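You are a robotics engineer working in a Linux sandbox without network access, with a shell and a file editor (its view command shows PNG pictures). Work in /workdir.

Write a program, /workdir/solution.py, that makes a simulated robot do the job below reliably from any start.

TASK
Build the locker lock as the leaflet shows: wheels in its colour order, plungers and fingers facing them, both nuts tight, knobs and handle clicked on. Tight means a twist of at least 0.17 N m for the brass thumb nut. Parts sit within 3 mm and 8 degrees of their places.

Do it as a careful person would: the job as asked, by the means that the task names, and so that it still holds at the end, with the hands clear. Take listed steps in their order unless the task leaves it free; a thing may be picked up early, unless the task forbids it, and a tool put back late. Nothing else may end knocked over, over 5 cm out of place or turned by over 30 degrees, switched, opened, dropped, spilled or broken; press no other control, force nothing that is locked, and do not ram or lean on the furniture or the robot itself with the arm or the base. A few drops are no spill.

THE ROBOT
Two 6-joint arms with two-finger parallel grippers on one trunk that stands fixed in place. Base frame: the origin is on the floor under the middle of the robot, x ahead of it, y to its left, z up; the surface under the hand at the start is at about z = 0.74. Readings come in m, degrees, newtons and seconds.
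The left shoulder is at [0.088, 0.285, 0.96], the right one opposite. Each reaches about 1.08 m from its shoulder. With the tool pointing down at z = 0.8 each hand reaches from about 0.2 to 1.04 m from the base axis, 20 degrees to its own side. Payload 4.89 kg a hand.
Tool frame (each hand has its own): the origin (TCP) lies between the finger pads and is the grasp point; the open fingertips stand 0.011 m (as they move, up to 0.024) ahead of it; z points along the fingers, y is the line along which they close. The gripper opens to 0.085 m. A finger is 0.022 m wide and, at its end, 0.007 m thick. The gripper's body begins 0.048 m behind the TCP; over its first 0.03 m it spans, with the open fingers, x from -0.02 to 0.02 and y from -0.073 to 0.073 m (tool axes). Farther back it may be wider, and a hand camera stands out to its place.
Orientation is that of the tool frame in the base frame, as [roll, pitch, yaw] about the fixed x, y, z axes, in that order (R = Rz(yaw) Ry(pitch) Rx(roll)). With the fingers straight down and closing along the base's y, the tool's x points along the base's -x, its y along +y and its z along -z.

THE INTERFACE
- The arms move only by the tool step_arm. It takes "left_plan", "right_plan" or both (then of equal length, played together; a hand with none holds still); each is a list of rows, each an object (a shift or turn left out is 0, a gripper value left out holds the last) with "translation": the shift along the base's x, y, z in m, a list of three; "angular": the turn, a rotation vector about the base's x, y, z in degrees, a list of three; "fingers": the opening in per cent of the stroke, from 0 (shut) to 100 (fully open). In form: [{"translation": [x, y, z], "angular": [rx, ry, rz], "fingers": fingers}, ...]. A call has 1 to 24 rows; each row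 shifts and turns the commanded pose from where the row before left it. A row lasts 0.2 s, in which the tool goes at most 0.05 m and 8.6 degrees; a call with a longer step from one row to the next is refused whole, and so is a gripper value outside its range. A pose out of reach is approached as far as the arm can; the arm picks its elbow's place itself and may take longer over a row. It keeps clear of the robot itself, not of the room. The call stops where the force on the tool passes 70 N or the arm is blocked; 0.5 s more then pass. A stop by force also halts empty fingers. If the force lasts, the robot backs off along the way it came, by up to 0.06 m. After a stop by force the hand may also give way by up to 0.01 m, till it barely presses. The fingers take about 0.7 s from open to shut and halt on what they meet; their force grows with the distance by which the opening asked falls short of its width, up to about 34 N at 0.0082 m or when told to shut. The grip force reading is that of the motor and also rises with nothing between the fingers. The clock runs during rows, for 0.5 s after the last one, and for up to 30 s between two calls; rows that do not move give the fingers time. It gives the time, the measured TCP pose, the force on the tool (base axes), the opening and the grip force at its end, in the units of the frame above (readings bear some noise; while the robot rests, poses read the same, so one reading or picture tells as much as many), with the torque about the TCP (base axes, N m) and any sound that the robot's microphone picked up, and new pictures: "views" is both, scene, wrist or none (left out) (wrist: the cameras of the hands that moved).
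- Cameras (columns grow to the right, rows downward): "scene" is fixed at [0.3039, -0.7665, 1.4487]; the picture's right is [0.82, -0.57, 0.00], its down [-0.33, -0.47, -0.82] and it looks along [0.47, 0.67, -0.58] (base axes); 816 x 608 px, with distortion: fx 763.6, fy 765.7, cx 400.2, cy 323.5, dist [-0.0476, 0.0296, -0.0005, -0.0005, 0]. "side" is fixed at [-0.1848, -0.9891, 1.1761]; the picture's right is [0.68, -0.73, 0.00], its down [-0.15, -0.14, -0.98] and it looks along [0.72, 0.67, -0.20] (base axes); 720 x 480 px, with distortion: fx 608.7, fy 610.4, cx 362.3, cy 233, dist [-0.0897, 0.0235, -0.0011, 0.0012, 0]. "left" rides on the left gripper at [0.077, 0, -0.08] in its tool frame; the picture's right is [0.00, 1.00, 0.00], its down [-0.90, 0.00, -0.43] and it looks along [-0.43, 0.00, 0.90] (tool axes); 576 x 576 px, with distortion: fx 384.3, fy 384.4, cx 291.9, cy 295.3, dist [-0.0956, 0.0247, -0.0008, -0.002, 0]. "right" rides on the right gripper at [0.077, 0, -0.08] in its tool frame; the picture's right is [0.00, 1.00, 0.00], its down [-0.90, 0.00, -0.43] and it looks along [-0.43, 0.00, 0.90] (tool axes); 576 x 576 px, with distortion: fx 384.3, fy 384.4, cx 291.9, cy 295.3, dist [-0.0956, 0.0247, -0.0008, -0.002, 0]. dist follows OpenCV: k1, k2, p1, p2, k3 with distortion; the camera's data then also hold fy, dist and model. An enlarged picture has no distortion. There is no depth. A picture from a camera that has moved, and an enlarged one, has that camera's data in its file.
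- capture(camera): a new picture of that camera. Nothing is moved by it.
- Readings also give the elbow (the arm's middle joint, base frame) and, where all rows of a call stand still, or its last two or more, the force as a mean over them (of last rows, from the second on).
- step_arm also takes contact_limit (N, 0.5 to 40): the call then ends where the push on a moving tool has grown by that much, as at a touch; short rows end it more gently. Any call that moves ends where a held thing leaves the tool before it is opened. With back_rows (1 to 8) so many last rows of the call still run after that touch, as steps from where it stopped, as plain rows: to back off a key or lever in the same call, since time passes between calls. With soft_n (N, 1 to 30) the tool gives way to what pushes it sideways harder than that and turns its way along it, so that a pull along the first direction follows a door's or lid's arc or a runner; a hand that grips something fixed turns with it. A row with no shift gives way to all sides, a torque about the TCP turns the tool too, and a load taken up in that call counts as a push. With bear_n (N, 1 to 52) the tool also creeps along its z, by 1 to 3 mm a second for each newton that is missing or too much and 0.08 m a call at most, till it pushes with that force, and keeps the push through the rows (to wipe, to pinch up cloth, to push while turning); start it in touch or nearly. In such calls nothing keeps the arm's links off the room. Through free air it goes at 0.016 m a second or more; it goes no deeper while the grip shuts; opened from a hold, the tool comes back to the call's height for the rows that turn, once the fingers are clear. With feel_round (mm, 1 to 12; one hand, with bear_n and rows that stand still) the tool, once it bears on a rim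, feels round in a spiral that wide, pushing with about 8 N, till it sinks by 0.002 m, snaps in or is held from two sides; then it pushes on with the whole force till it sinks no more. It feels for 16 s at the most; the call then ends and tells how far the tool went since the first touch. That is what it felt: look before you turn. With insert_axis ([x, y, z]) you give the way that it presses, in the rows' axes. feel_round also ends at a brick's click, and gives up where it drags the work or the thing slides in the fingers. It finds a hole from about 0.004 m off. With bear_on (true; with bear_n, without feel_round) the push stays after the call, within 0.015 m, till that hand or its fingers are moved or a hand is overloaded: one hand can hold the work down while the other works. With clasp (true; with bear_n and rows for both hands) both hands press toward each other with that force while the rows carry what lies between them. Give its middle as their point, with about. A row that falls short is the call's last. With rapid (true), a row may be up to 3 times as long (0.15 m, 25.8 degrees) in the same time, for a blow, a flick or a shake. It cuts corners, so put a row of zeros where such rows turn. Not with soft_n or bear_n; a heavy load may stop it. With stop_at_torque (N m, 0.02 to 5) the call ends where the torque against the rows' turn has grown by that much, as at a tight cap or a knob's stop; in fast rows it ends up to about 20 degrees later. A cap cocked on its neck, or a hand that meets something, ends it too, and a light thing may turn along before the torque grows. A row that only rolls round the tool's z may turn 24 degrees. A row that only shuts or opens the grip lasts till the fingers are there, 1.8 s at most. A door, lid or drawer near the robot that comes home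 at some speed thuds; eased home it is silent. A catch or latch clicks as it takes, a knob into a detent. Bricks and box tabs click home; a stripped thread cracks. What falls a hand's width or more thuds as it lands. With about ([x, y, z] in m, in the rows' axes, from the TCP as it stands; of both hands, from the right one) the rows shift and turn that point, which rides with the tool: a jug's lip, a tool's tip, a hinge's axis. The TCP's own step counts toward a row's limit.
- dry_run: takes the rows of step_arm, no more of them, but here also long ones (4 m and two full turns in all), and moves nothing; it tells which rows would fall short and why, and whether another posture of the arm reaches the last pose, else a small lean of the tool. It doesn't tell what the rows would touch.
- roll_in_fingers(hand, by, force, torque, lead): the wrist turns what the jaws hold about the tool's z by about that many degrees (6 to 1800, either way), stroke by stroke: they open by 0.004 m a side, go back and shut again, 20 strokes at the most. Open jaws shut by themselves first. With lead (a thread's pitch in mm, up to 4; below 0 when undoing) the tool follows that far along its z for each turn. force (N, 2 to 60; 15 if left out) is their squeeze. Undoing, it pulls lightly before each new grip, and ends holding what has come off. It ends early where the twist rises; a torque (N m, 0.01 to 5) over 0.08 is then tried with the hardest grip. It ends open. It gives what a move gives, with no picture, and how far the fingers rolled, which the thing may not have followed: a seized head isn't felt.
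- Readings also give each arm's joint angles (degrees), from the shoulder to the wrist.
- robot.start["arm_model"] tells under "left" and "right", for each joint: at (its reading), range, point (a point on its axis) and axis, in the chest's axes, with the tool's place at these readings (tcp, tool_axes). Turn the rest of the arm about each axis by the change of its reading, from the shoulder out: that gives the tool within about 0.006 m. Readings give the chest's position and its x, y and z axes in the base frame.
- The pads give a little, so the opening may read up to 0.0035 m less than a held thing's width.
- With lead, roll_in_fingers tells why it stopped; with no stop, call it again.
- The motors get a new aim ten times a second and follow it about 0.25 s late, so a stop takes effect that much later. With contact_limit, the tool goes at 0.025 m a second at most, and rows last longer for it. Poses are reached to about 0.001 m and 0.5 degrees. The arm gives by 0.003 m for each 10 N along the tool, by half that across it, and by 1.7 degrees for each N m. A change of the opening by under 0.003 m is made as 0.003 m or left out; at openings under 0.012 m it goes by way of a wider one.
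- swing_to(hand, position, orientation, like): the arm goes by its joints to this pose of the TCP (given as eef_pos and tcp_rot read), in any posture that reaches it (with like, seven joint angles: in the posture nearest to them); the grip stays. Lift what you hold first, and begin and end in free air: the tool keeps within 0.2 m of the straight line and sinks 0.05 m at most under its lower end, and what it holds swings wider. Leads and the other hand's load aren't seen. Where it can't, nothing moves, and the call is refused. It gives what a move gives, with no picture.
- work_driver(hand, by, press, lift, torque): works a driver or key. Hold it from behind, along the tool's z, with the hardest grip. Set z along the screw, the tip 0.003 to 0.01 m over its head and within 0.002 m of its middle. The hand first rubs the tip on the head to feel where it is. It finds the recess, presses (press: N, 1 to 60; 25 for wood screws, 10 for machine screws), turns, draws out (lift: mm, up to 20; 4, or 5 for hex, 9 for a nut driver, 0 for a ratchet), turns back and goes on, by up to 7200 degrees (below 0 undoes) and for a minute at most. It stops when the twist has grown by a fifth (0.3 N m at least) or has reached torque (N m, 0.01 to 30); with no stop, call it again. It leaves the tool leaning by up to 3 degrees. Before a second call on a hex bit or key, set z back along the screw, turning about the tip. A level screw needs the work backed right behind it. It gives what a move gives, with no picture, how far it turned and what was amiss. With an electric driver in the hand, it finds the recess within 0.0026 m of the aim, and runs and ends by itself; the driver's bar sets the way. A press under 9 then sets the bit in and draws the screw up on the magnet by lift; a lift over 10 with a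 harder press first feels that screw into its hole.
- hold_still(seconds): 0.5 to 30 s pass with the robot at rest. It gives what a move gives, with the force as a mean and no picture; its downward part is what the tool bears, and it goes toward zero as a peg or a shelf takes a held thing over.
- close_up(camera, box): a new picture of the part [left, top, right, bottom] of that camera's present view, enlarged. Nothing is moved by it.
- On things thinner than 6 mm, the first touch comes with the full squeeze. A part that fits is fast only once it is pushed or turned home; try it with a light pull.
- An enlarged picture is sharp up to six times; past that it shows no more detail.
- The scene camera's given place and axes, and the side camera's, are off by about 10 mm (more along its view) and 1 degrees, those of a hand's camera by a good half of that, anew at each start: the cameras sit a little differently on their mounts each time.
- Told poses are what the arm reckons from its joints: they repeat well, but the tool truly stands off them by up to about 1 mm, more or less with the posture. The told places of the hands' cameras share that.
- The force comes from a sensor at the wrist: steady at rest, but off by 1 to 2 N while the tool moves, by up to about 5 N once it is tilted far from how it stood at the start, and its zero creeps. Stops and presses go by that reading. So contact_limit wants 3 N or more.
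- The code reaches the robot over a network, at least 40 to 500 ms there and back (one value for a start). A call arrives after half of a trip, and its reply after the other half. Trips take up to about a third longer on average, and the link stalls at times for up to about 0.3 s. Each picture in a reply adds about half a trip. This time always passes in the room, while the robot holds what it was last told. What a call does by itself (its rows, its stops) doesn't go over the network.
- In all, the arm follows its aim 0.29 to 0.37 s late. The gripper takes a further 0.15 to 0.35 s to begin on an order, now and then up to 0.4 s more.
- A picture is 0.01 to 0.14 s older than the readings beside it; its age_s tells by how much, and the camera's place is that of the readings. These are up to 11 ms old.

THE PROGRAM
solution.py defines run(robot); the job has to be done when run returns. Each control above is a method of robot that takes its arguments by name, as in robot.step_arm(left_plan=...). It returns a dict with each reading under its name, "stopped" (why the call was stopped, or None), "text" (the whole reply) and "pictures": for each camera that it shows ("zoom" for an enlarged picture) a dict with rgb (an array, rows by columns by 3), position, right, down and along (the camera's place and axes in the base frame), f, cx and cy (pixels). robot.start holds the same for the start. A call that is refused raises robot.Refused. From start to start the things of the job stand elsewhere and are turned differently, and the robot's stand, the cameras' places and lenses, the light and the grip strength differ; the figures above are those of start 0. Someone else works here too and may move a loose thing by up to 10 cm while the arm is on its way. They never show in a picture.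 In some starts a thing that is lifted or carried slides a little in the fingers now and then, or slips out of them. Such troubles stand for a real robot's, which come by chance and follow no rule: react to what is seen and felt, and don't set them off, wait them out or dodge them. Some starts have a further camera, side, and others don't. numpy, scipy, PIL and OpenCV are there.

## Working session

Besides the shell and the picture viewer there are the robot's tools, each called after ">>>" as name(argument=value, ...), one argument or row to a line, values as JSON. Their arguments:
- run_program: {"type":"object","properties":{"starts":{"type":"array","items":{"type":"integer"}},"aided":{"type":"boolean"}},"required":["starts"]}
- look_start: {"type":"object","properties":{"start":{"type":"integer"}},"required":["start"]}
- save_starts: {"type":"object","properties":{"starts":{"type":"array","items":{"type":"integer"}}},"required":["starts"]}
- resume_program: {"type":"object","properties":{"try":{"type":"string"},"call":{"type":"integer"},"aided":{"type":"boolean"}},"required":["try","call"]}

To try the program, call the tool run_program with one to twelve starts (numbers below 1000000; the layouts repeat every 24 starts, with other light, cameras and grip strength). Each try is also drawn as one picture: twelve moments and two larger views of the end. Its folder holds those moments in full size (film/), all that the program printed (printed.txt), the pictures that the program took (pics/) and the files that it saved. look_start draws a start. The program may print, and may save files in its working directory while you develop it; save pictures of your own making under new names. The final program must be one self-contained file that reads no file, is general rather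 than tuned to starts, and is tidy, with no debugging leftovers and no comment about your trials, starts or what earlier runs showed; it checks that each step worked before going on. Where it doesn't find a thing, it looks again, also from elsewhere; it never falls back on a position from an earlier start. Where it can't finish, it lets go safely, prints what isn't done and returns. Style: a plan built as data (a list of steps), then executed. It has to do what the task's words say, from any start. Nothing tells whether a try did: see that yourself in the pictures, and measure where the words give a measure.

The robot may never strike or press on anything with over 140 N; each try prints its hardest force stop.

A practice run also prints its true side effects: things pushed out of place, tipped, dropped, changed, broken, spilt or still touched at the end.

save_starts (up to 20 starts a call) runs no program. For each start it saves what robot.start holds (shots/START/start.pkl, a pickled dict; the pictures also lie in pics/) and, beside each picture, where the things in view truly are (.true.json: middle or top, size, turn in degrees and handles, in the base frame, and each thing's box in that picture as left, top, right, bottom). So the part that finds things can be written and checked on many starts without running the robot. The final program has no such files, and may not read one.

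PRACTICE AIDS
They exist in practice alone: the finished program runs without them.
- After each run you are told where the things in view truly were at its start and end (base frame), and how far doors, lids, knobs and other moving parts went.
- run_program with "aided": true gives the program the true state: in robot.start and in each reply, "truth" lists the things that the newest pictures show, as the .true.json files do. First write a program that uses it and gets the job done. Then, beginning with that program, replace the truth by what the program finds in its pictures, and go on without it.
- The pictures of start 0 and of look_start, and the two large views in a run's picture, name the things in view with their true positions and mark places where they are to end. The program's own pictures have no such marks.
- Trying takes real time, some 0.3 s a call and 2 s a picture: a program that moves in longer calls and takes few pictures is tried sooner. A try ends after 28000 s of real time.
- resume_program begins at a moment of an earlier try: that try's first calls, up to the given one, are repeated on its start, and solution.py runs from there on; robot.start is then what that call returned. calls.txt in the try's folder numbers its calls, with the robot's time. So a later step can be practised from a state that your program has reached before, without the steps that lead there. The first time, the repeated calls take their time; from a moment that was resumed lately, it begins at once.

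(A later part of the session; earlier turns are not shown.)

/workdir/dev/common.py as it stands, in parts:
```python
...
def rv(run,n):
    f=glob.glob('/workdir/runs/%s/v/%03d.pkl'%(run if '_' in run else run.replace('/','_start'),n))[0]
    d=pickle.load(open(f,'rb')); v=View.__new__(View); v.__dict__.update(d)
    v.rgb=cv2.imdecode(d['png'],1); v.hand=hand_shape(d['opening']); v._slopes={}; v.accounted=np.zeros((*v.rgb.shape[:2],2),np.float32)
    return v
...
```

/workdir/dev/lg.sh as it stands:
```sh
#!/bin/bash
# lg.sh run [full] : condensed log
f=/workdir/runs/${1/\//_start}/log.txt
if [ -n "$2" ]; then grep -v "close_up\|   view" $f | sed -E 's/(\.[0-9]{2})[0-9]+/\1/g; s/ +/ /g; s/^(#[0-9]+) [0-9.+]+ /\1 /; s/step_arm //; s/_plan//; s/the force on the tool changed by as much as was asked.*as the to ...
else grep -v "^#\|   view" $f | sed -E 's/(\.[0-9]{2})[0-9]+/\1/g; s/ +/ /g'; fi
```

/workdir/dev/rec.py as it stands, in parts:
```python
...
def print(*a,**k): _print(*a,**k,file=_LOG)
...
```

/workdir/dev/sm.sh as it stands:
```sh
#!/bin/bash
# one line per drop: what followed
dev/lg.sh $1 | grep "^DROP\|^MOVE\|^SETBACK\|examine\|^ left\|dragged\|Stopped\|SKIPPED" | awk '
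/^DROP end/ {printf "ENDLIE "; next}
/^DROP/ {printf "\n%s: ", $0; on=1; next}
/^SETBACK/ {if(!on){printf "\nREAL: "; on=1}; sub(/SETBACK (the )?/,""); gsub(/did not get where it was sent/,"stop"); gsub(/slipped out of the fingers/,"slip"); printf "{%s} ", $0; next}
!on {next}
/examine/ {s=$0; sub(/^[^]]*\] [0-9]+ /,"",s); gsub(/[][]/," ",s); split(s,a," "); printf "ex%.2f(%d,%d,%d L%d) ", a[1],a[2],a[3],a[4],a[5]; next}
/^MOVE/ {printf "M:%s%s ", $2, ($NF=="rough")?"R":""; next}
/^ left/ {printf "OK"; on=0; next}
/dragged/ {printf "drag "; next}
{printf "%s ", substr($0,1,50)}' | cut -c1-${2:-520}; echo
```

```bash
cd /workdir; for s in 53 58; do echo == $s; tail -3 runs/021_start$s/log.txt | cut -c1-260; done; echo == 54; dev/lg.sh 021/54 | grep -v "^ try\|patch" | sed -n '/DROP nut 25/,/MOVE handle/p' | cut -c1-120 | grep -v "base \|held\|aimed"; echo == 50;  dev/lg.sh 021/50 | grep -v "^ try\|patch" | sed -n '/DROP cover/,$p' | cut -c1-130 | head -50
```

```text
== 53
   view 186 by screw
  screwed False 4.5 4.45710258630038
#467 2029+143.7 roll_in_fingers {'hand': 'left', 'by': 1800, 'torque': 0.26, 'lead': 1.0} t=1226.8 [849.0, 177.4, 815.7] [179.9, 0.3, 25.9] F[1.7, -1.0, 0.1] M[0.13, 0.25, 0.0] w35.1/0.1 fingers rolled: 900.0 | strokes: 6
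== 58
  aimed [-0.69  0.79 21.82  0.23 -0.06  0.09]
#511 2188+10.4 step_arm {'right_plan': 11, 'contact_limit': 7} t=1127.7 [739.5, 151.6, 766.6] [-180.0, 0.0, -149.9] F[-0.1, -1.2, -0.4] M[0.11, 0.04, 0.05] w23.6/33.7 
  lowered [-0.73  0.97 -0.18  0.18  0.03  0.09] [-0.1 -1.2 -0.4] 0
== 54
DROP nut 25 29
SETBACK the nut slipped out of the fingers
 ring 0.0 0
 ring 1.00 180
 examine nut [803.55 272.02 750. ] 28 0.90 [803.48 273.76 745.8 ] 180.0 0.0
MOVE nut right 4.00 None 0.0 33.8 
 ring -0.31 180
 ring 0.0 0
 confirm nut 0.91 [-1.02 0.01 0. 0. 0. 0. ] False
 taken 22.9 0.94 [0.22 0.09 0. 0. 0. 0. ] False
 lowered [-0.17 0.12 0.28 0.03 0.18 0.02] [-1.1 -0.1 1.9] 0
 ring -0.30 180
 ring 0.0 0
 confirm nut 0.90 [-0.21 -0.36 0. 0. 0. -0. ] False
MOVE nut left 4.70e-06 screw 0.0 33.8 
 ring -0.31 180
 ring 0.0 0
 confirm nut 0.87 [0.17 0.33 0. 0. 0. 0. ] False
 taken 23.5 0.89 [-0.16 0.05 0. 0. 0. 0. ] False
 lowered [-0.11 0.07 5.9 0.08 0.03 -0.05] [-1.2 -0.6 1.6] 0
 screwed False 3.0 2.40
 screwed False 0.5 0.20
 screwed True 0.0 -1.29
 left [-0.3 -0.14 0. 0. 0. 0. ] 0.93
MOVE nut left 30.56 None 130.0 32 rough
 ring 0.0 0
 ring 0.4 180
 confirm nut 0.84 [-0.33 -0.7 0. 0. 0. 0. ] False
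 lowered [-0.11 0.35 -0.41 0.09 -0.16 -0.07] [-0.3 -1.1 0.1] 0
 ring 0.0 90
 ring 0.01 90
 examine nut [749.78 272.27 750. ] 28 0.82 [748.51 272.59 751.81] 89.99 15.43
MOVE nut left 7.39 None 47.99 32 rough
 ring 0.0 90
 ring 0.0 90
 confirm nut 0.80 [-0.13 0.24 0. 0. 0. 0. ] False
 lowered [ 0.42 -0.35 0.63 -0.08 -0.18 -0.21] [-0.4 -1.3 2.3] 0
 ring -0.88 180
 ring 0.0 0
 examine nut [744.37 268.12 750. ] 28 0.93 [744.99 268.21 745.8 ] 8.53e-07 -58.92
MOVE nut left 4.00 None 0.0 33.8 
 ring -0.30 180
 ring 0.0 0
 confirm nut 0.87 [ 0.28 0.49 0. 0. 0. -0. ] False
 taken 23.5 0.88 [-0.27 0.04 0. 0. 0. 0. ] False
 lowered [ 0.01 -0.52 -0.31 0.02 -0.07 0. ] [ 0.1 -0.4 2. ] 0
 ring -0.31 180
 ring 0.0 0
 confirm nut 0.85 [-0.07 -0.18 0. 0. 0. -0. ] False
MOVE nut right 1.55e-07 screw 8.53e-07 33.8 
 ring -0.30 180
 ring 0.0 0
 confirm nut 0.92 [-0.06 0.24 0. 0. 0. 0. ] False
 taken 24.0 0.92 [-0.26 0.02 0. 0. 0. 0. ] False
DROP nut 3 10
SETBACK the nut slipped out of the fingers
 ring -0.55 180
 ring 0.0 0
 examine nut [ 728. -100.23 750. ] 28 0.95 [ 727.19 -100.41 745.8 ] 1.20e-06 -84.07
MOVE nut right 1.86e-06 screw 8.53e-07 33.8 
 ring -0.30 180
 ring 0.0 0
 confirm nut 0.88 [ 0.13 -0.03 0. 0. 0. -0. ] False
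 taken 23.5 0.92 [0.07 0.13 0. 0. 0. 0. ] False
 lowered [-0.33 0.81 6.32 0.06 0.11 0.19] [-0.7 0.2 1. ] 0
 screwed False 3.0 3.11
 screwed False 1.0 0.61
 screwed True 0.0 0.22
 left [-0.39 0.68 0. 0. 0. 0. ] 0.95
MOVE handle right 0.01 click 0.0 22.0 
== 50
DROP cover 17 21
SETBACK the cover slipped out of the fingers
 examine cover [955.26 14.31 750. ] 175 0.73 [953.88 14.62 743. ] 179.99 0.0
 examine cover [953.88 14.62 743. ] 18 0.74 [953.87 14.69 743. ] 179.99 0.0
 base [ 0.23 -0.15] 0.88
 base [-0.19 0.41] 0.88
 review fence [ 0.21 -0.16 -0.03 0. 0. 0.11] [] [0.95, 0.89]
 review blue wheel [-0.1 -0.05 -0.02 0. 0. 0. ] [0. 2.] [0.86, 0.83]
 review click spring [ 2.77 0.32 1.5 0. 0. -1.42] [] [0.75, 0.34]
 review click spring [-0.49 0.14 -0.23 0. 0. 0.3 ] [] [0.97, 0.93]
 review yellow wheel [-0.21 0.69 -0.08 0. 0. 0. ] [1. 0.] [0.9, 0.9]
 review red wheel [-0.28 0.32 0.29 0. 0. 1. ] [1. 1.] [0.82, 0.85]
 review cam [-0.07 0.5 0.38 0. 0. 0.42] [] [0.87, 0.92]
 review click spring [ 1.42 0.49 -0.14 0. 0. 0.13] [] [0.23, 0.62]
MOVE click spring left 3.09e-05 seat 0.0 26.0 
 confirm click spring 0.72 [1.04 0.23 0. 0. 0. 1.33] False
 taken 16.0 0.66 [1.62 0.16 0. 0. 0. 0.19] False
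 held 16.0 0.7 0.51
 slid 0.97 [-6.89 -0.09 -0.51 0. 18.12 -0.37]
 held 16.0 0.97 0.77
 slid 0.77 [0. 0. 0. 0. 0. 0.]
 base [-0.23 0.64] 0.76
 aimed [-1.06 -0.01 6.24 0.39 0. -0.1 ]
 lowered [-0.4 -0.23 2.07 0.21 -0.3 -0.27] [1.1 2.5 1.6] 0
 lowered [0.18 0.32 2.02 0.2 0.1 0.23] [-1.4 2.3 6.5] 1
 lowered [-0.46 0.25 2.13 0.11 0. 0.1 ] [-2.2 3. 4.9] 2
 lowered [ 0.06 0.19 2.54 0.02 -0.1 0.1 ] [-1.5 2.1 6.2] 3
 lowered [-0.02 0.04 2.04 0.01 -0.1 0.35] [0. 2.7 5.5] 4
 lowered [ 0.49 0.32 2.15 0.01 -0.1 0.17] [-0.2 2.4 5.5] 5
 lowered [ 0.24 0.6 2.15 0.02 -0.2 0.07] [-0.3 3.3 5.7] 6
 lowered [-0.21 -0.39 2.15 -0.18 -0.1 0.11] [-0.7 -0.3 5.1] 7
 lowered [-0.08 0.34 3.18 0.28 -0.35 -0.99] [-2.2 2.8 6.1] 8
 lowered [ 0.28 -0.26 2.23 -0.08 0.01 2.06] [-1.9 1.7 12.3] 9
 lowered [-0.56 1.37 1.9 0.1 0.5 0.8 ] [-5.2 5.8 13.3] 10
 lowered [-1.43 -0.09 1.9 0.1 0.5 1. ] [-8.7 2.3 13.6] 11
 lowered [-0.64 -1.23 1.92 -0.27 0.2 1.08] [-5. -1.2 12.4] 12
 lowered [ 1.01 -1.2 1.91 -0.28 0.3 0.98] [ 0.2 -0.5 11.7] 13
 lowered [ 1.83 0.37 2.03 -0.18 -0. 1.31] [ 0.6 3.5 11.6] 14
 lowered [1.1 1.75 1.94 0.11 0. 1.2 ] [-2.2 7. 12.5] 15
 held 16.0 0.77 0.92
 base [0.91 0.34] 0.75
 aimed [0.06 0.11 8.11 0.01 0.2 0.07]
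 lowered [-0.34 -0.29 2.21 0.01 0.2 0.07] [-1.4 2.8 5.9] 0
 lowered [-0.34 -0.29 2.21 0.01 0.2 0.07] [-1.3 2.8 5.9] 1
 lowered [-0.89 -0.64 2.01 0.11 0.3 0.1 ] [-3.7 3.8 6.2] 2
 lowered [-0.55 -0.17 3.35 -0.06 -0.21 -0.14] [-1.8 3.2 6.3] 3
 lowered [-0.4 -0.59 1.88 0.14 0.49 1.18] [0. 2.5 1.3] 4
 lowered [ 0.47 -0.26 2.13 0.01 0. -0.53] [-1. 3.3 6. ] 5
 lowered [-0.22 0.34 2.13 0.01 0. -0.63] [-1.9 2.7 5.3] 6
 lowered [-0.04 -0.56 2.14 -0.18 -0. -0.59] [-1.7 0.1 5.1] 7
```

```bash
cd /workdir; dev/sm.sh 021/56 3000 | grep "DROP cam" | cut -c480-; cat dev/st.py dev/state.py; cat > dev/tr.py <<'E'
# tr.py run name view : truth near a view
import sys,pickle,glob
run=sys.argv[1].replace('/','_start')
for n in sys.argv[3:]:
    d=pickle.load(open('/workdir/runs/%s/v/%03d.pkl'%(run,int(n)),'rb')); tr=d['truth']; tr=tr if isinstance(tr,list) else tr['things']
    for t in tr:
        if sys.argv[2] in t['name']: print(n,d['by'],d['call'],t['name'],t['centre'],t['yaw'],t.get('tilt'))
E
for s in 48 50 51 52 54 57 59; do n=$(sed -n '/DROP cover/,$p' runs/021_start$s/log.txt | grep -m2 "by examine" | tail -1 | awk '{print $2}'); echo -n "$s: "; python3 dev/tr.py 021/$s cover $n; done; for s in 50 56; do sed -n '/DROP cam/,/MOVE/p' runs/021_start$s/log.txt | grep "by examine\|examine cam" | awk '/view/{printf "%s ",$2} /examine cam/{print}' | sed -E 's/(\.[0-9]{2})[0-9]+/\1/g; s/ +/ /g' | tail -12; done
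```

```text
644,755 L77) ex0.31(865,203,771 L147) ex0.36(902,11,751 L105) ex0.38(938,-89,748 L100) ex0.78(886,-42,769 L100) ex0.78(886,-42,769 L100) M:camR ex0.57(751,-188,750 L89) ex0.74(747,-190,748 L100) M:camR ex0.83(690,-166,759 L0) M:cam OK
import sys; sys.path.insert(0,'/workdir/dev')
from common import *
def state(run,n):
    d=pickle.load(open('/workdir/runs/%s/s%s.pkl'%(run.replace('/','_start'),n),'rb')); arms=[]
    for name,a in zip(('left','right'),d['arms']):
        arm=Arm.__new__(Arm); arm.name,arm.side=name,1 if name=='left' else -1; arm.__dict__.update(a); arms.append(arm)
    b=Bench(); b.base,b.table=d['base'],d['table']; b.fixtures={getattr(S,k):v for k,v in d['fix'].items()}
    b.parts=[Part(KINDS[n],at,f) for n,at,f in d['parts']]
    return b,arms

def save_state(name,look):
    names={id(v):k for k,v in globals().items() if isinstance(v,Shape)}
    b=look.bench
    _pk.dump(dict(call=look.arms[0].robot.n,base=b.base,table=b.table,fix={names[id(k)]:v for k,v in b.fixtures.items()},parts=[(p.kind.name,p.at,p.fitted) for p in b.parts],
       arms=[{k:getattr(a,k) for k in('offset','mount','told_mount','doubt','wall','shoulder','lens','lag')} for a in look.arms],colours=look.colours),open(name+'.pkl','wb'))

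def load_state(robot,path):
    d=_pk.load(open(path,'rb'))
    arms=[]
    for name,a in zip(('left','right'),d['arms']):
        arm=Arm.__new__(Arm); arm.robot,arm.name,arm.side,arm.reply=robot,name,1 if name=='left' else -1,None
        arm.lag=np.zeros(6); arm.__dict__.update(a); arm.rest=pose((370, 310 * arm.side, 1000), DOWN); arms.append(arm)
    r=robot.hold_still(seconds=0.5)
    for a in arms: a.reply=r
    robot.n=d['call']+1
    b=Bench(); b.base,b.table=d['base'],d['table']; b.fixtures={globals()[k]:v for k,v in d['fix'].items()}
    b.parts=[Part(KINDS[n],at,f) for n,at,f in d['parts']]
    look=Lookout(b,arms); look.colours=d['colours']
    return look
48: 184 examine 486 teal lock cover [0.764, 0.006, 0.754] -90.0 23
50: 308 examine 802 teal lock cover [0.953, 0.014, 0.743] -89.0 0
51: 176 examine 431 teal lock cover [0.76, 0.135, 0.753] -90.0 21
52: 186 examine 494 teal lock cover [1.006, -0.049, 0.754] -83.0 4
54: 161 examine 415 teal lock cover [0.958, -0.062, 0.756] -102.0 5
57: 144 examine 356 teal lock cover [0.943, -0.046, 0.752] -90.0 20
59: 163 examine 412 teal lock cover [1.008, 0.075, 0.753] -77.0 20
129 130 131 examine cam [936.68 -61.31 750. ] 54 0.34 [937.23 -92.97 750.82] 89.99 -175.12
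132 133 134 examine cam [ 940.32 -147.7 750. ] 54 0.46 [ 979.34 -190.72 750.82] 89.99 -174.42
135 136 137 examine cam [ 979.34 -190.72 750.82] 18 0.41 [ 980.83 -188.57 752.98] 85.33 -172.90
138 139 140 examine cam [851.24 -59.55 776. ] 58 0.34 [900.02 3.3 765.53] 99.76 -1.71
141 142 143 examine cam [ 851.36 -149.55 776. ] 58 0.32 [883.63 -98.56 780.88] 100.96 1.07
144 145 146 examine cam [851.13 30.45 776. ] 58 0.35 [887.8 -54.05 777.73] 87.90 88.56
147 148 149 examine cam [851.01 120.45 776. ] 58 0.41 [895.68 154.79 789.05] 100.96 5.35
150 151 152 examine cam [895.68 154.79 789.05] 18 0.32 [904.27 125.21 748.01] 100.91 174.45
167 168 169 examine cam [934.2 -41.24 750. ] 54 0.52 [884.48 -51.23 769.73] 103.82 -99.54
170 171 172 examine cam [884.48 -51.23 769.73] 18 0.46 [886.05 -51.05 770.62] 108.11 71.27
173 174 175 examine cam [850.89 210.45 776. ] 58 0.31 [917.45 240.96 751.25] 117.38 27.42
211 212 213 examine cam [ 754.21 -108.57 750. ] 54 0.44 [762.75 -61.8 750.79] 89.99 174.85
214 215 216 examine cam [762.75 -61.8 750.79] 18 0.26 [762.67 -57.97 754.27] 86.46 -179.74
217 218 219 examine cam [776.84 89.65 750. ] 54 0.18 [754.93 130.2 761.02] 100.91 -170.68
220 221 222 examine cam [776.67 135.82 750. ] 54 0.22 [814.57 171.44 770.28] 109.19 -81.56
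223 224 225 examine cam [767.31 179.52 750. ] 54 0.23 [800.51 152.11 765.47] 100.91 -0.49
226 227 228 examine cam [673.17 601.87 750. ] 54 0.30 [711.87 611.14 748.01] 100.91 -97.75
229 230 231 examine cam [632.74 603.75 750. ] 54 0.36 [606.7 644.08 755.95] 77.52 -87.53
232 233 234 examine cam [850.41 206.36 776. ] 58 0.31 [865.76 203.09 771.86] 147.44 -85.01
237 238 239 examine cam [933.81 -54.28 750. ] 54 0.36 [902.2 11.24 751.73] 105.39 -179.95
240 241 242 examine cam [ 939.02 -144.94 750. ] 54 0.38 [938.34 -89.59 748.03] 100.96 -171.58
243 244 245 examine cam [850.56 -63.64 776. ] 58 0.78 [886.1 -42.71 769.19] 100.96 -71.24
246 247 248 examine cam [886.1 -42.71 769.19] 18 0.78 [886.52 -42.21 769.4 ] 100.96 -70.80
```

```bash
cd /workdir; sed -n '/DROP cover/,$p' runs/021_start50/log.txt | grep "view \|^  review\|left \[\|^MOVE" | grep -v "^#" | sed -E 's/(\.[0-9]{2})[0-9]+/\1/g; s/ +/ /g' | tr '\n' ';' | sed 's/ view //g; s/ by / /g' | cut -c1-2600; echo; python3 dev/tr.py 021/50 spring 300 314 336 342; grep -n "DROP cover" -A8 runs/021_start50/log.txt | cut -c1-250
```

```text
305 haunts;306 haunts;307 examine;308 examine;309 examine;310 examine;311 examine;312 examine;313 true_arm;314 review;315 review;316 review;317 review;318 review;319 review;320 review;321 review;322 true_arm;323 review;324 review;325 review;326 review;327 review;328 review;329 review;330 review; review fence [ 0.21 -0.16 -0.03 0. 0. 0.11] [] [0.95, 0.89]; review blue wheel [-0.1 -0.05 -0.02 0. 0. 0. ] [0. 2.] [0.86, 0.83]; review click spring [ 2.77 0.32 1.5 0. 0. -1.42] [] [0.75, 0.34]; review click spring [-0.49 0.14 -0.23 0. 0. 0.3 ] [] [0.97, 0.93]; review yellow wheel [-0.21 0.69 -0.08 0. 0. 0. ] [1. 0.] [0.9, 0.9]; review red wheel [-0.28 0.32 0.29 0. 0. 1. ] [1. 1.] [0.82, 0.85]; review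 cam [-0.07 0.5 0.38 0. 0. 0.42] [] [0.87, 0.92]; review click spring [ 1.42 0.49 -0.14 0. 0. 0.13] [] [0.23, 0.62];MOVE click spring left 3.09e-05 seat 0.0 26.0 ;331 confirm;332 take;333 has_slid;334 has_slid;335 true_arm;336 has_slid;337 true_arm;338 inspect; left [-0.71 0.35 0. 0. 0. -0.58] 0.97;339 true_arm;340 review;341 review;342 review;343 review;344 review;345 review;346 review;347 review;348 true_arm;349 review;350 review;351 review;352 review;353 review;354 review;355 review;356 review; review fence [ 0.2 -0.24 -0.02 0. 0. 0.1 ] [] [0.96, 0.89]; review blue wheel [-0.16 -0.14 -0.05 0. 0. 0. ] [0. 1.] [0.87, 0.84]; review click spring [-0.16 0.88 0.13 0. 0. -0.86] [] [0.91, 0.93]; review click spring [-0.59 0.01 -0.15 0. 0. 0.25] [] [0.94, 0.97]; review yellow wheel [-0.26 0.62 -0.07 0. 0. 0. ] [1. 0.] [0.89, 0.92]; review red wheel [-0.3 0.26 0.22 0. 0. 1. ] [1. 1.] [0.82, 0.88]; review cam [-0.2 0.46 0.45 0. 0. 0.43] [] [0.85, 0.94]; review click spring [ 1.31 0.41 -0.09 0. 0. 0.23] [] [0.22, 0.62];357 haunts;358 haunts;359 examine;360 examine;361 examine;362 examine;363 examine;364 examine;365 true_arm;366 review;367 review;368 review;369 review;370 review;371 review;372 review;373 review;374 true_arm;375 review;376 review;377 review;378 review;379 review;380 review;381 review;382 review; review fence [ 0.18 -0.3 -0.05 0. 0. 0.09] [] [0.96, 0.89]; review blue wheel [-0.17 -0.19 0.01 0. 0. 0. ] [0. 2.] [0.87, 0.83]; review click spring [-0.12 0.86 0.01 0. 0. -0.95] [] [0.93, 0.92]; review click spring [-0.55 -0.03 -0.25 0. 0. 0.43] [] [0.97, 0.93]; review yellow wheel [-0.23 0.59 -0.16 0. 0. 0. ] [1. 0.] [0.89, 0.91]; review red wheel [-0.25 0.25 0.09 0. 0. 1. ] [1. 1.] [0.82, 0.87]; review cam [-0.2 0.42 0.58 0. 0. 0.43] [] [0.86, 0.93]; review click spring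 [ 1.34 0.24 -0.18 -0. -0. -0.07] [] [0.23, 0.58];

300 review 782 green click spring [0.881, 0.004, 0.771] -90.0 0
300 review 782 green click spring [0.881, 0.128, 0.771] -91.0 0
300 review 782 green click spring [0.881, 0.066, 0.771] -89.0 0
314 review 814 green click spring [0.884, 0.004, 0.776] -90.0 61
314 review 814 green click spring [0.882, 0.128, 0.774] -90.0 19
314 review 814 green click spring [0.88, 0.066, 0.771] -90.0 0
336 has_slid 878 green click spring [0.884, 0.004, 0.776] -90.0 61
336 has_slid 878 green click spring [0.88, 0.127, 0.788] -89.0 2
336 has_slid 878 green click spring [0.88, 0.066, 0.771] -90.0 0
342 review 919 green click spring [0.884, 0.004, 0.776] -90.0 61
342 review 919 green click spring [0.881, 0.128, 0.771] -90.0 0
342 review 919 green click spring [0.88, 0.066, 0.771] -90.0 0
2518:DROP cover 17 21
2519-#791 5494+13.9 step_arm {'right_plan': 21} t=2502.0 [847.4, 24.1, 829.7] [-171.0, -0.2, -89.9] F[-1.5, 1.4, 2.9] M[-0.19, -0.12, -0.02] w70.5/0.1 
2520-#792 5508+2.7 step_arm {'right_plan': 6} t=2504.3 [838.6, 23.9, 870.7] [-170.9, -0.2, -89.9] F[-0.8, 1.3, 3.1] M[-0.18, -0.03, -0.03] w70.5/0.1 
2521-SETBACK the cover slipped out of the fingers
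2522-#793 5510+5.2 step_arm {'right_plan': 18} t=2509.0 [368.7, -309.5, 1000.7] [-179.9, 0.2, -179.9] F[-1.0, 2.4, 3.3] M[-0.34, -0.13, 0.01] w70.5/0.2 
2523-#794 5516+6.5 step_arm {'left_plan': 17} t=2513.6 [825.1, 45.1, 989.0] [-179.9, 8.1, 154.0] F[1.2, 1.7, -0.1] M[-0.24, 0.17, -0.03] w85.2/0.0 
2524-#795 5522+2.6 close_up {'camera': 'left', 'box': [0, 0, 576, 576]} t=None 
2525-   view 305 by haunts
2526-#796 5525+4.5 step_arm {'left_plan': 14} t=2518.4 [828.5, -1.2, 980.5] [-172.3, 1.9, -136.4] F[1.4, 1.8, 0.0] M[-0.25, 0.21, -0.03] w85.2/0.0 
```

```bash
cd /workdir; ls; wc -l src/*.py; cat dev/build.sh; cat dev/drops.py
```

```text
__pycache__
dev
pics
runs
shots
solution.py
src
start0
tmp
   247 src/a_geom.py
   168 src/b_parts.py
   247 src/c_vision.py
   189 src/d_find.py
   159 src/e_arm.py
    88 src/f_bench.py
   254 src/g_plan.py
   292 src/h_survey.py
   257 src/i_work.py
   147 src/j_steps.py
  2048 total
#!/bin/bash
# build.sh [extra.py ...] : dev build with recorder ; build.sh final : plain
cd /workdir
if [ "$1" = final ]; then cat src/[a-z]_*.py | grep -v '#D$' > solution.py; else cat src/[a-z]_*.py dev/state.py "$@" dev/rec.py > solution.py; fi
python3 -m py_compile solution.py && wc -l solution.py

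# ---- dev: opens the fingers on purpose near the end of a carry, to practise the recovery
import random as _rnd
MOST_TRIES=11
_DROP={'armed':False}
_fit=Job.fit
def _drop_fit(self,step):
    if step.tries==1:
        _DROP['armed']=_rnd.random()<DROP_P.get(step.name.split()[-1],0.25)
        _DROP['lie']=step.name=='nut' and not _DROP['armed'] and _rnd.random()<0.25
        if _DROP['lie']: print('DROP lie about the nut')
    try:
        if step.tries==MOST_TRIES: raise Stuck('tries')
        _fit(self,step)
    except Stuck as why:
        print('SKIPPED',step.name,why); _print('SKIPPED',step.name,why)
        self.plan[:]=[s for s in self.plan if s is not step]; self.bench.wanted.remove(KINDS[step.name])
        raise
Job.fit=_drop_fit
_travel=Lookout.travel
def _drop_travel(self,arm,goal,opening=None,load=None):
    if load and _DROP['armed'] and self.bench.over_base(goal[:3,3]):
        _DROP['armed']=False
        play=arm.play
        def p(rows,**o):
            moving=[i for i,r in enumerate(rows) if np.linalg.norm(r.get('translation',(0,0,0))[:2])>0.005]
            k=moving[max(0,len(moving)-_rnd.randint(1,4))] if moving else 0
            rows=list(rows); rows[k]=dict(rows[k],fingers=min(100,100*(arm.opening+14)/85))
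            print('DROP',load.kind.name,k,len(rows))
            return play(rows,**o)
        arm.play=p
        try: _travel(self,arm,goal,opening,load)
        finally: del arm.play
    else: _travel(self,arm,goal,opening,load)
Lookout.travel=_drop_travel
DROP_P={'cam':0.5,'fence':0.5,'cover':0.5,'handle':0.5,'collar':0.15,'spacer':0.1}
_rwu=right_way_up
def right_way_up(views,kind,at):
    at=_rwu(views,kind,at)
    return kind.turned_over(at) if kind.countersink and _DROP.get('lie') else at
_hrun=Handling.run
def _lie_run(self):
    if _DROP.get('lie'):
        if self.grasp.rough: _DROP['lie']=2
        elif _DROP['lie']==2: _DROP['lie']=False; print('DROP end of lie')
    _hrun(self)
Handling.run=_lie_run
CLOCK_CAP=2900
```

```bash
cd /workdir; cat src/a_geom.py src/b_parts.py
```

```text
"""Builds the locker lock from its loose parts, with the two hand cameras and the wrist force sensors.

Lengths are in millimetres and angles in degrees; metres appear only where the robot is spoken to.
"""
import functools
import itertools
from dataclasses import dataclass, replace

import cv2
import numpy as np
from scipy import ndimage
from scipy.spatial import ConvexHull
from scipy.spatial.transform import Rotation

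TABLE_Z = 740.0
UP = np.array([0.0, 0.0, 1.0])


# ---------------------------------------------------------------- poses

def turn(rotvec):
    return cv2.Rodrigues(np.radians(np.asarray(rotvec, float)))[0]


def turn_of(rotation):
    return Rotation.from_matrix(rotation[:3, :3]).as_rotvec(degrees=True)


def pose(position=(0, 0, 0), rotation=None):
    out = np.eye(4)
    out[:3, 3] = position
    if rotation is not None:
        out[:3, :3] = rotation
    return out


def flat(x, y, z, yaw=0.0):
    return pose((x, y, z), turn((0, 0, yaw)))


def inverse(t):
    return pose(-t[:3, :3].T @ t[:3, 3], t[:3, :3].T)


def apply(t, points):
    return np.asarray(points, float) @ t[:3, :3].T + t[:3, 3]


def shifted(t, by):
    return pose(by) @ t


def raised(t, by):
    return shifted(t, by * UP)


def nudged(t, x):
    """The pose t, shifted by x[:3] and turned about its own origin by x[3:], both in the outer axes."""
    return pose(t[:3, 3] + x[:3], turn(x[3:6]) @ t[:3, :3])


def difference(a, b):
    """The nudge that takes the pose b to the pose a."""
    return np.r_[(a - b)[:3, 3], turn_of(a[:3, :3] @ b[:3, :3].T)]


def yaw_of(t):
    return np.degrees(np.arctan2(t[1, 0] - t[0, 1], t[0, 0] + t[1, 1]))


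def lean_of(t):
    return np.degrees(np.arccos(np.clip(t[..., 2, 2], -1, 1)))


def wrap(angle):
    return (angle + 180.0) % 360.0 - 180.0


def heading(angle):
    angle = np.radians(angle)
    return np.stack([np.cos(angle), np.sin(angle), np.zeros_like(angle)], -1)


def bearing(v):
    return np.degrees(np.arctan2(v[..., 1], v[..., 0]))


def every(step, first=0.0):
    return tuple(np.arange(first, 360, step))


def either_way(*values):
    return tuple(sorted({k * value for value in values for k in (-1, 1)}))


def apart(a, b):
    """Level distance between two poses."""
    return np.linalg.norm(a[:2, 3] - b[:2, 3])


# ---------------------------------------------------------------- shapes

def corners(low, high):
    return np.array(list(itertools.product(*zip(low, high))))


def circle(x, y, z, r, step):
    a = np.linspace(0, 2 * np.pi, max(12, int(2 * np.pi * r / step)), endpoint=False)
    c, s = np.cos(a), np.sin(a)
    return np.column_stack([x + r * c, y + r * s, z + 0 * a, -s, c, 0 * a])


def segment(a, b, step):
    a, b = np.asarray(a, float), np.asarray(b, float)
    length = np.linalg.norm(b - a)
    n = max(1, int(min(length, 8 * np.sqrt(length)) / step))
    t = (np.arange(n)[:, None] + 0.5) / n
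    return np.hstack([a + t * (b - a), np.tile((b - a) / length, (n, 1))])


def around(shape, at, margin):
    return apply(at, corners(shape.low - margin, shape.high + margin))


class Lathe:
    """A round solid about an upright axis; its profile lists (radius, height) from the foot up."""

    def __init__(self, profile, x=0.0, y=0.0):
        self.r, self.z = np.array(profile, float).T
        self.x, self.y = x, y
        self.low = np.array([x - self.r.max(), y - self.r.max(), self.z[0]])
        self.high = np.array([x + self.r.max(), y + self.r.max(), self.z[-1]])

    def distance(self, p):
        out = np.hypot(p[..., 0] - self.x, p[..., 1] - self.y) - np.interp(p[..., 2], self.z, self.r)
        return np.maximum(out, np.maximum(self.z[0] - p[..., 2], p[..., 2] - self.z[-1]))

    def hull(self, margin=0.0):
        rings = zip(self.r + margin, self.z + np.linspace(-margin, margin, len(self.z)))
        return np.vstack([circle(self.x, self.y, z, r, r / 4)[:, :3] for r, z in rings])

    def edges(self, eye, step):
        out = [circle(self.x, self.y, z, r, step) for r, z in zip(self.r, self.z)]
        away, towards = np.hypot(eye[0] - self.x, eye[1] - self.y), bearing(eye[:2] - (self.x, self.y))
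        for r0, r1, z0, z1 in zip(self.r, self.r[1:], self.z, self.z[1:]):
            cos = (r0 + (r1 - r0) * (eye[2] - z0) / (z1 - z0)) / max(away, 1e-6)
            if abs(cos) < 1 and z1 - z0 > 1.5:
                for side in (-1, 1):
                    d = heading(towards + side * np.degrees(np.arccos(cos)))
                    out.append(segment(r0 * d + (self.x, self.y, z0), r1 * d + (self.x, self.y, z1), step))
        return out


class Rod:
    """A round solid that points along -y at the height z; its profile lists (radius, -y)."""

    def __init__(self, profile, z):
        self.lathe, self.at = Lathe(profile), pose((0, 0, z), turn((90, 0, 0)))
        self.low, self.high = np.sort(apply(self.at, [self.lathe.low, self.lathe.high]), axis=0)

    def distance(self, p):
        return self.lathe.distance(apply(inverse(self.at), p))

    def hull(self, margin=0.0):
        return apply(self.at, self.lathe.hull(margin))

    def edges(self, eye, step):
        flanks = self.lathe.edges(apply(inverse(self.at), eye), step / 2)[len(self.lathe.r):]
        return [np.hstack([apply(self.at, e[:, :3]), e[:, 3:] @ self.at[:3, :3].T]) for e in flanks]


class Block:
    """A box along the axes, given by its three spans."""

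    def __init__(self, xs, ys, zs):
        self.low, self.high = np.sort(np.array([xs, ys, zs], float), axis=1).T

    def distance(self, p):
        return np.maximum(self.low - p, p - self.high).max(-1)

    def hull(self, margin=0.0):
        return corners(self.low - margin, self.high + margin)

    def edges(self, eye, step):
        ends = self.hull()
        return [segment(ends[i], ends[i | bit], step) for i in range(8) for bit in (1, 2, 4) if not i & bit]


class Shape:
    """Solids, with the round holes (x, y, z, radius) and straight lines that show on them."""

    def __init__(self, solids, holes=(), lines=()):
        self.solids, self.holes, self.lines = solids, holes, lines
        ends = np.vstack([(s.low, s.high) for s in solids] + list(lines))
        self.low, self.high = ends.min(0), ends.max(0)
        self.middle = (self.low + self.high) / 2
        self.radius = np.linalg.norm(self.high - self.low) / 2

    def distance(self, p):
        return np.min([s.distance(p) for s in self.solids], axis=0)

    def hull(self, margin=0.0):
        return np.vstack([s.hull(margin) for s in self.solids])

    def edges(self, eye, step):
        """Rows of (point, direction) along every edge, hidden or not."""
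        out = [e for s in self.solids for e in s.edges(eye, step)]
        return np.vstack(out + [circle(*h, step) for h in self.holes] + [segment(a, b, step) for a, b in self.lines])

    @functools.lru_cache
    def skin(self, step):
        """Points on the surface, about a step apart."""
        out = [self.hull()]
        for s in self.solids:
            ticks = [np.linspace(a, b, int((b - a) / step) + 2) for a, b in zip(s.low, s.high)]
            points = np.stack(np.meshgrid(*ticks), -1).reshape(-1, 3)
            out.append(points[np.abs(s.distance(points) + 0.25 * step) < 0.26 * step])
        return np.vstack(out)

    @functools.lru_cache
    def rests(self):
        """The turns that lay the shape on a face on which it stays, and how far it may be tipped from each."""
        hull, found = self.hull() - self.skin(2).mean(0), []
        for up in np.unique(-ConvexHull(hull).equations[:, :3].round(5), axis=0):
            rest = pose(rotation=turn(np.degrees(np.arccos(up[2])) * heading(bearing(up) - 90)))
            points = apply(rest, hull)
            foot = points[points[:, 2] < points[:, 2].min() + 0.1]
            steady = np.degrees(np.arctan2((foot @ heading(every(5)).T).max(0).min(), -foot[0, 2]))
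            if steady > 2.5:
                found.append((rest, steady))
        return tuple(map(np.array, zip(*found)))

    def hides(self, points, eye, margin=-0.05):
        """Which of the points lie behind this shape, as seen from the eye."""
        rays = eye - points
        rays /= np.linalg.norm(rays, axis=1, keepdims=True)
        slope = 1 / np.where(np.abs(rays) < 1e-9, 1e-9, rays)
        hidden = np.zeros(len(points), bool)
        for s in self.solids:
            a, b = (s.low - margin - points) * slope, (s.high + margin - points) * slope
            near, far = np.maximum(np.minimum(a, b).max(1), 0), np.maximum(a, b).min(1)
            hit = np.flatnonzero((near < far) & ~hidden)
            if len(hit) and not isinstance(s, Block):
                along = np.linspace(near[hit], far[hit], 16).T[..., None]
                hit = hit[s.distance(points[hit, None] + along * rays[hit, None]).min(1) < margin]
            hidden[hit] = True
        return hidden


# ---------------------------------------------------------------- the lock and its parts
# Every shape stands on z = 0 and is drawn as it sits in the lock: x along the lock, y towards the sockets.

FLOOR = 22.0
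STUDS_X = (-148.0, 148.0)
WHEELS_X = (-98.0, -36.0, 26.0)
CAM_X = 92.0
SOCKETS_Y = 35.0
FENCE_Y = -34.0


def lock_base():
    def pin(x, y, top):
        return Lathe([(2.95, FLOOR), (2.95, top - 4), (1.8, top)], x, y)

    rim = (FLOOR, 28)
    solids = [Block((-174, 174), (-66, 66), (0, 18)), Block((-168, 168), (-52, 52), (18, FLOOR)),
              Block((-168, 168), (-52, -49), rim), Block((-168, CAM_X - 9), (49, 52), rim),
              Block((CAM_X + 9, 168), (49, 52), rim), *[pin(x, 0, 52) for x in (*WHEELS_X, CAM_X)]]
    for k, stud in zip((-1, 1), STUDS_X):
        solids += [Block((165 * k, 168 * k), (-52, 52), rim), Lathe([(3, FLOOR), (3, 59), (2, 60)], stud),
                   pin(WHEELS_X[1] + 82 * k, FENCE_Y, 38)]
        for x in WHEELS_X:
            solids += [Block((x + 8.7 * k, x + 11.2 * k), (SOCKETS_Y - 9.2, SOCKETS_Y + 9.2), (FLOOR, 27.7)),
                       Block((x - 8.7, x + 8.7), (SOCKETS_Y + 6.7 * k, SOCKETS_Y + 9.2 * k), (FLOOR, 27.7))]
    return Shape(solids, [(160 * i, 60 * j, 19.4, 3.9) for i in (-1, 1) for j in (-1, 1)])


def bores(radius, height, xs=(0,)):
    return [(x, 0, z, radius) for x in xs for z in (0, height)]


def sleeve(height):
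    return Shape([Lathe([(9, 0.3), (9, height - 0.6), (8.4, height)])], bores(4.55, height))


TABLE = Shape([Block((-600, 600), (-350, 450), (-0.2, 0))])
BASE = lock_base()
WHEEL = Shape([Lathe([(19, 0), (19, 4.2)]), Lathe([(7, 4.2), (7, 29.2), (6.2, 30)])], bores(3.45, 30))
SPRING = Shape([Block((-7.95, 7.95), (-5.9, 5.9), (1.4, 18.1)), Rod([(2.6, 6), (1.5, 13.9), (0.7, 15.1)], 11.3)])
CAM = Shape([Lathe([(13, 0), (13, 7)]), Lathe([(6.8, 7), (6.8, 39)]), Block((-7.5, 7.5), (10, 61.3), (0, 4.2))], bores(3.35, 39))
FENCE = Shape([Block((-92, 92), (-8, 8), (0, 14)), *[Block((x - 2, x + 2), (8, 13.8), (9, 13.8)) for x in (-62, 0, 62)]],
              bores(3.5, 14, (-82, 82)))
COVER = Shape([Block((-163, 163), (-28, 28), (0, 6))], bores(3.45, 6, STUDS_X) + bores(7.5, 6, (*WHEELS_X, CAM_X)))
STICKS = Shape([Block((-105, 105), (-3, 3), (-14, -11)),  # what the loose cover lies on
                *[Block((105 * k, 121 * k), (-37, 37), (-14, 0)) for k in (-1, 1)]])
NUT = Shape([Lathe([(11.9, 0), (11.9, 11), (11.3, 11.6)])], [(0, 0, 0, 4.4), (0, 0, 11.6, 3.35)])
KNOB = Shape([Lathe([(12.8, 0), (12.8, 12), (12.25, 17), (10.5, 20)])], [(0, 0, 0, 7.5)])
HANDLE = Shape([Lathe([(11.5, 0), (11.5, 12.5), (10, 15.2)]), Block((-5.7, 5.7), (-24.3, 24.3), (15.6, 28))],
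               [(0, 0, 0, 7.5)])


@dataclass(frozen=True)
class Hold:
    """Where the fingers take a part."""
    width: float
    low: float  # the fingertips' least height over the part's foot
    bearings: tuple = every(15)  # along which the pads may lie; hubs and knobs are taken by their flats
    along: tuple = (0,)  # places on the part's x
    cants: tuple = (0,)  # how far the pads may stand out of plumb
    skews: tuple = (0,)  # how far they may stand askew
    squares_up: bool = True  # whether the squeeze tilts the part true to canted pads
    cost: float = 0.0


@dataclass(frozen=True)
class Mark:
    """The notch or line that shows how a round part is turned."""
    bearing: float
    radii: tuple
    half_width: float
    height: float


@dataclass(eq=False)
class Kind:
    """What is known of one sort of part."""
    name: str
    shape: Shape
    tone: tuple  # its colour less the table's, see tones()
    holds: list
    period: float = 0.0  # the turn after which its outline repeats; 0 if it is round
    mark: Mark = None
    reversible: bool = False  # whether it fits either way up
    countersink: float = 0.0  # the radius of the ring by which alone its underside can be told

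    @property
    def spins_freely(self):
        return not self.period and not self.mark

    def turned_over(self, at):
        return at @ pose(self.shape.high[2] * UP, turn((180, 0, 0)))


def wheel(colour, tone, notch):
    return Kind(f"{colour} wheel", WHEEL, tone, [Hold(13, 10, every(45, 22.5))], mark=Mark(notch, (15, 18.4), 2.5, 4.2))


KINDS = {kind.name: kind for kind in [
    Kind("spacer", sleeve(20), (0.46, 0.37, -0.35), [Hold(18, 7.5)], reversible=True),
    Kind("collar", sleeve(9), (-0.14, -0.24, 0.35), [Hold(18, 1.3)], reversible=True),
    wheel("red", (0.88, -0.26, -1.0), 54),
    wheel("yellow", (0.09, 0.67, 0.0), 270),
    wheel("blue", (-0.6, -0.75, -0.5), 126),
    Kind("click spring", SPRING, (-0.61, 0.06, -0.3), period=360,
         holds=[Hold(16, 7.5, either_way(90)), Hold(20, 4, either_way(53, 127), cost=6)]),
    Kind("cam", CAM, (-0.09, -0.16, -0.1), [Hold(13, 15, every(45, 22.5))], period=360),
    Kind("fence", FENCE, (0.15, 0.85, -0.25), period=360,
         holds=[Hold(16, 7.3, (0, 180), either_way(16, 20, 25, 31, 37)),
                Hold(16, 1.5, (0, 180), either_way(16, 22, 31, 42), either_way(0, 10, 15, 20), cost=0.5),
                Hold(16, 1.5, (0, 180), either_way(21, 27, 35), skews=either_way(15, 25, 35, 45), cost=1)]),
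    Kind("cover", COVER, (-0.9, -0.25, 0.0), period=360,
         holds=[Hold(56, low, (0, 180), either_way(5, 15, 25), either_way(cant), either_way(skew), False, cost + skew / 2)
                for low, cant, cost in ((-3, 0, 0), (-6, 3, 0), (-9, 6, 0), (-12, 9, 0), (-12.5, 11, 1), (1.2, 0, 5))
                for skew in (0, 5, 11)]),
    Kind("nut", NUT, (0.14, 0.75, -0.1), [Hold(23.8, 2)], countersink=4.4),
    Kind("handle", HANDLE, (-0.09, -0.16, 0.0), period=180,
         holds=[Hold(12, 17, either_way(90)), Hold(23, 2, either_way(68, 112), cost=6)]),
    Kind("knob", KNOB, (-0.1, -0.22, -1.0), [Hold(25, 4.5, every(36))], mark=Mark(90, (4, 10), 1.1, 20)),
]}

# The leaflet is drawn in the plane of its card: x to the right, y up the page.
LEAFLET = Shape([Block((-210, 210), (0, 299), (-0.2, 0))],
                lines=[((x, 9.5, 0), (x, 270.5, 0)) for x in (-201, -67, 67, 201)]
                + [((-201, y, 0), (201, y, 0)) for y in (9.5, 96.5, 183.5, 270.5)])
LEAFLET_STANCE = pose((0, 0, 4.5), turn((60, 0, 0)))
LEAFLET_STAND = Shape([Block((-212, 212), (y - 2, 190), (0, 6 + 1.73 * (y + 5))) for y in range(0, 150, 5)])
DRAWN_WHEELS = [(101.5, 236.5, 0), (122, 234, 0), (142.5, 231.5, 0)]  # in the third panel, over their pins
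DRAWN_TONES = {"red": (0.97, 0.02), "yellow": (0.27, 0.86), "blue": (-0.36, -0.39)}


# ---------------------------------------------------------------- the hand's shape, in the tool's frame

STROKE = 85.0
CAMERA_AND_WRIST = Shape([Block((40, 112), (-25, 25), (-125, -64)), Lathe([(62, -240), (62, -100), (45, -72)])])


def fingertip(opening):
    """How far the fingertips stand ahead of the TCP; they swing on links as the hand opens."""
    return np.sqrt(57.5 ** 2 - (opening / 2 - 5.5) ** 2) - 33.0


@functools.lru_cache
def hand_shape(opening):
    y, z = opening / 2, fingertip(opening)
    solids = [Block((-20, 20), (-73, 73), (-110, z - 60))]
    for k in (-1, 1):
        solids += [Block((-11, 11), (k * y, k * (y + 7.5)), (z - 38, z)),
                   Block((-8, 8), (k * (y + 7), k * (y + 16)), (z - 38, z - 9)),
                   Block((-19, 19), (k * y, k * (y + 38)), (z - 60, z - 38))]
    return Shape(solids)


def pad_lines():
    """The edges of the open finger pads that the hand's camera sees."""
    lines = []
    for k in (-1, 1):
        face, rubber, back = k * 42.55, k * 44.0, k * 49.3
        lines += [((11, rubber, -26.5), (11, rubber, 8)), ((11, back, -26.5), (11, back, 8)),
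                  ((11, rubber, -26.5), (11, back, -26.5)), ((-11, face, -26.5), (-11, face, 8)),
                  ((-8, face, 11), (8, face, 11))]
    return Shape([], lines=lines)


PADS = pad_lines()
HAND_CORNERS = np.vstack([CAMERA_AND_WRIST.hull(), hand_shape(STROKE).hull()])
```

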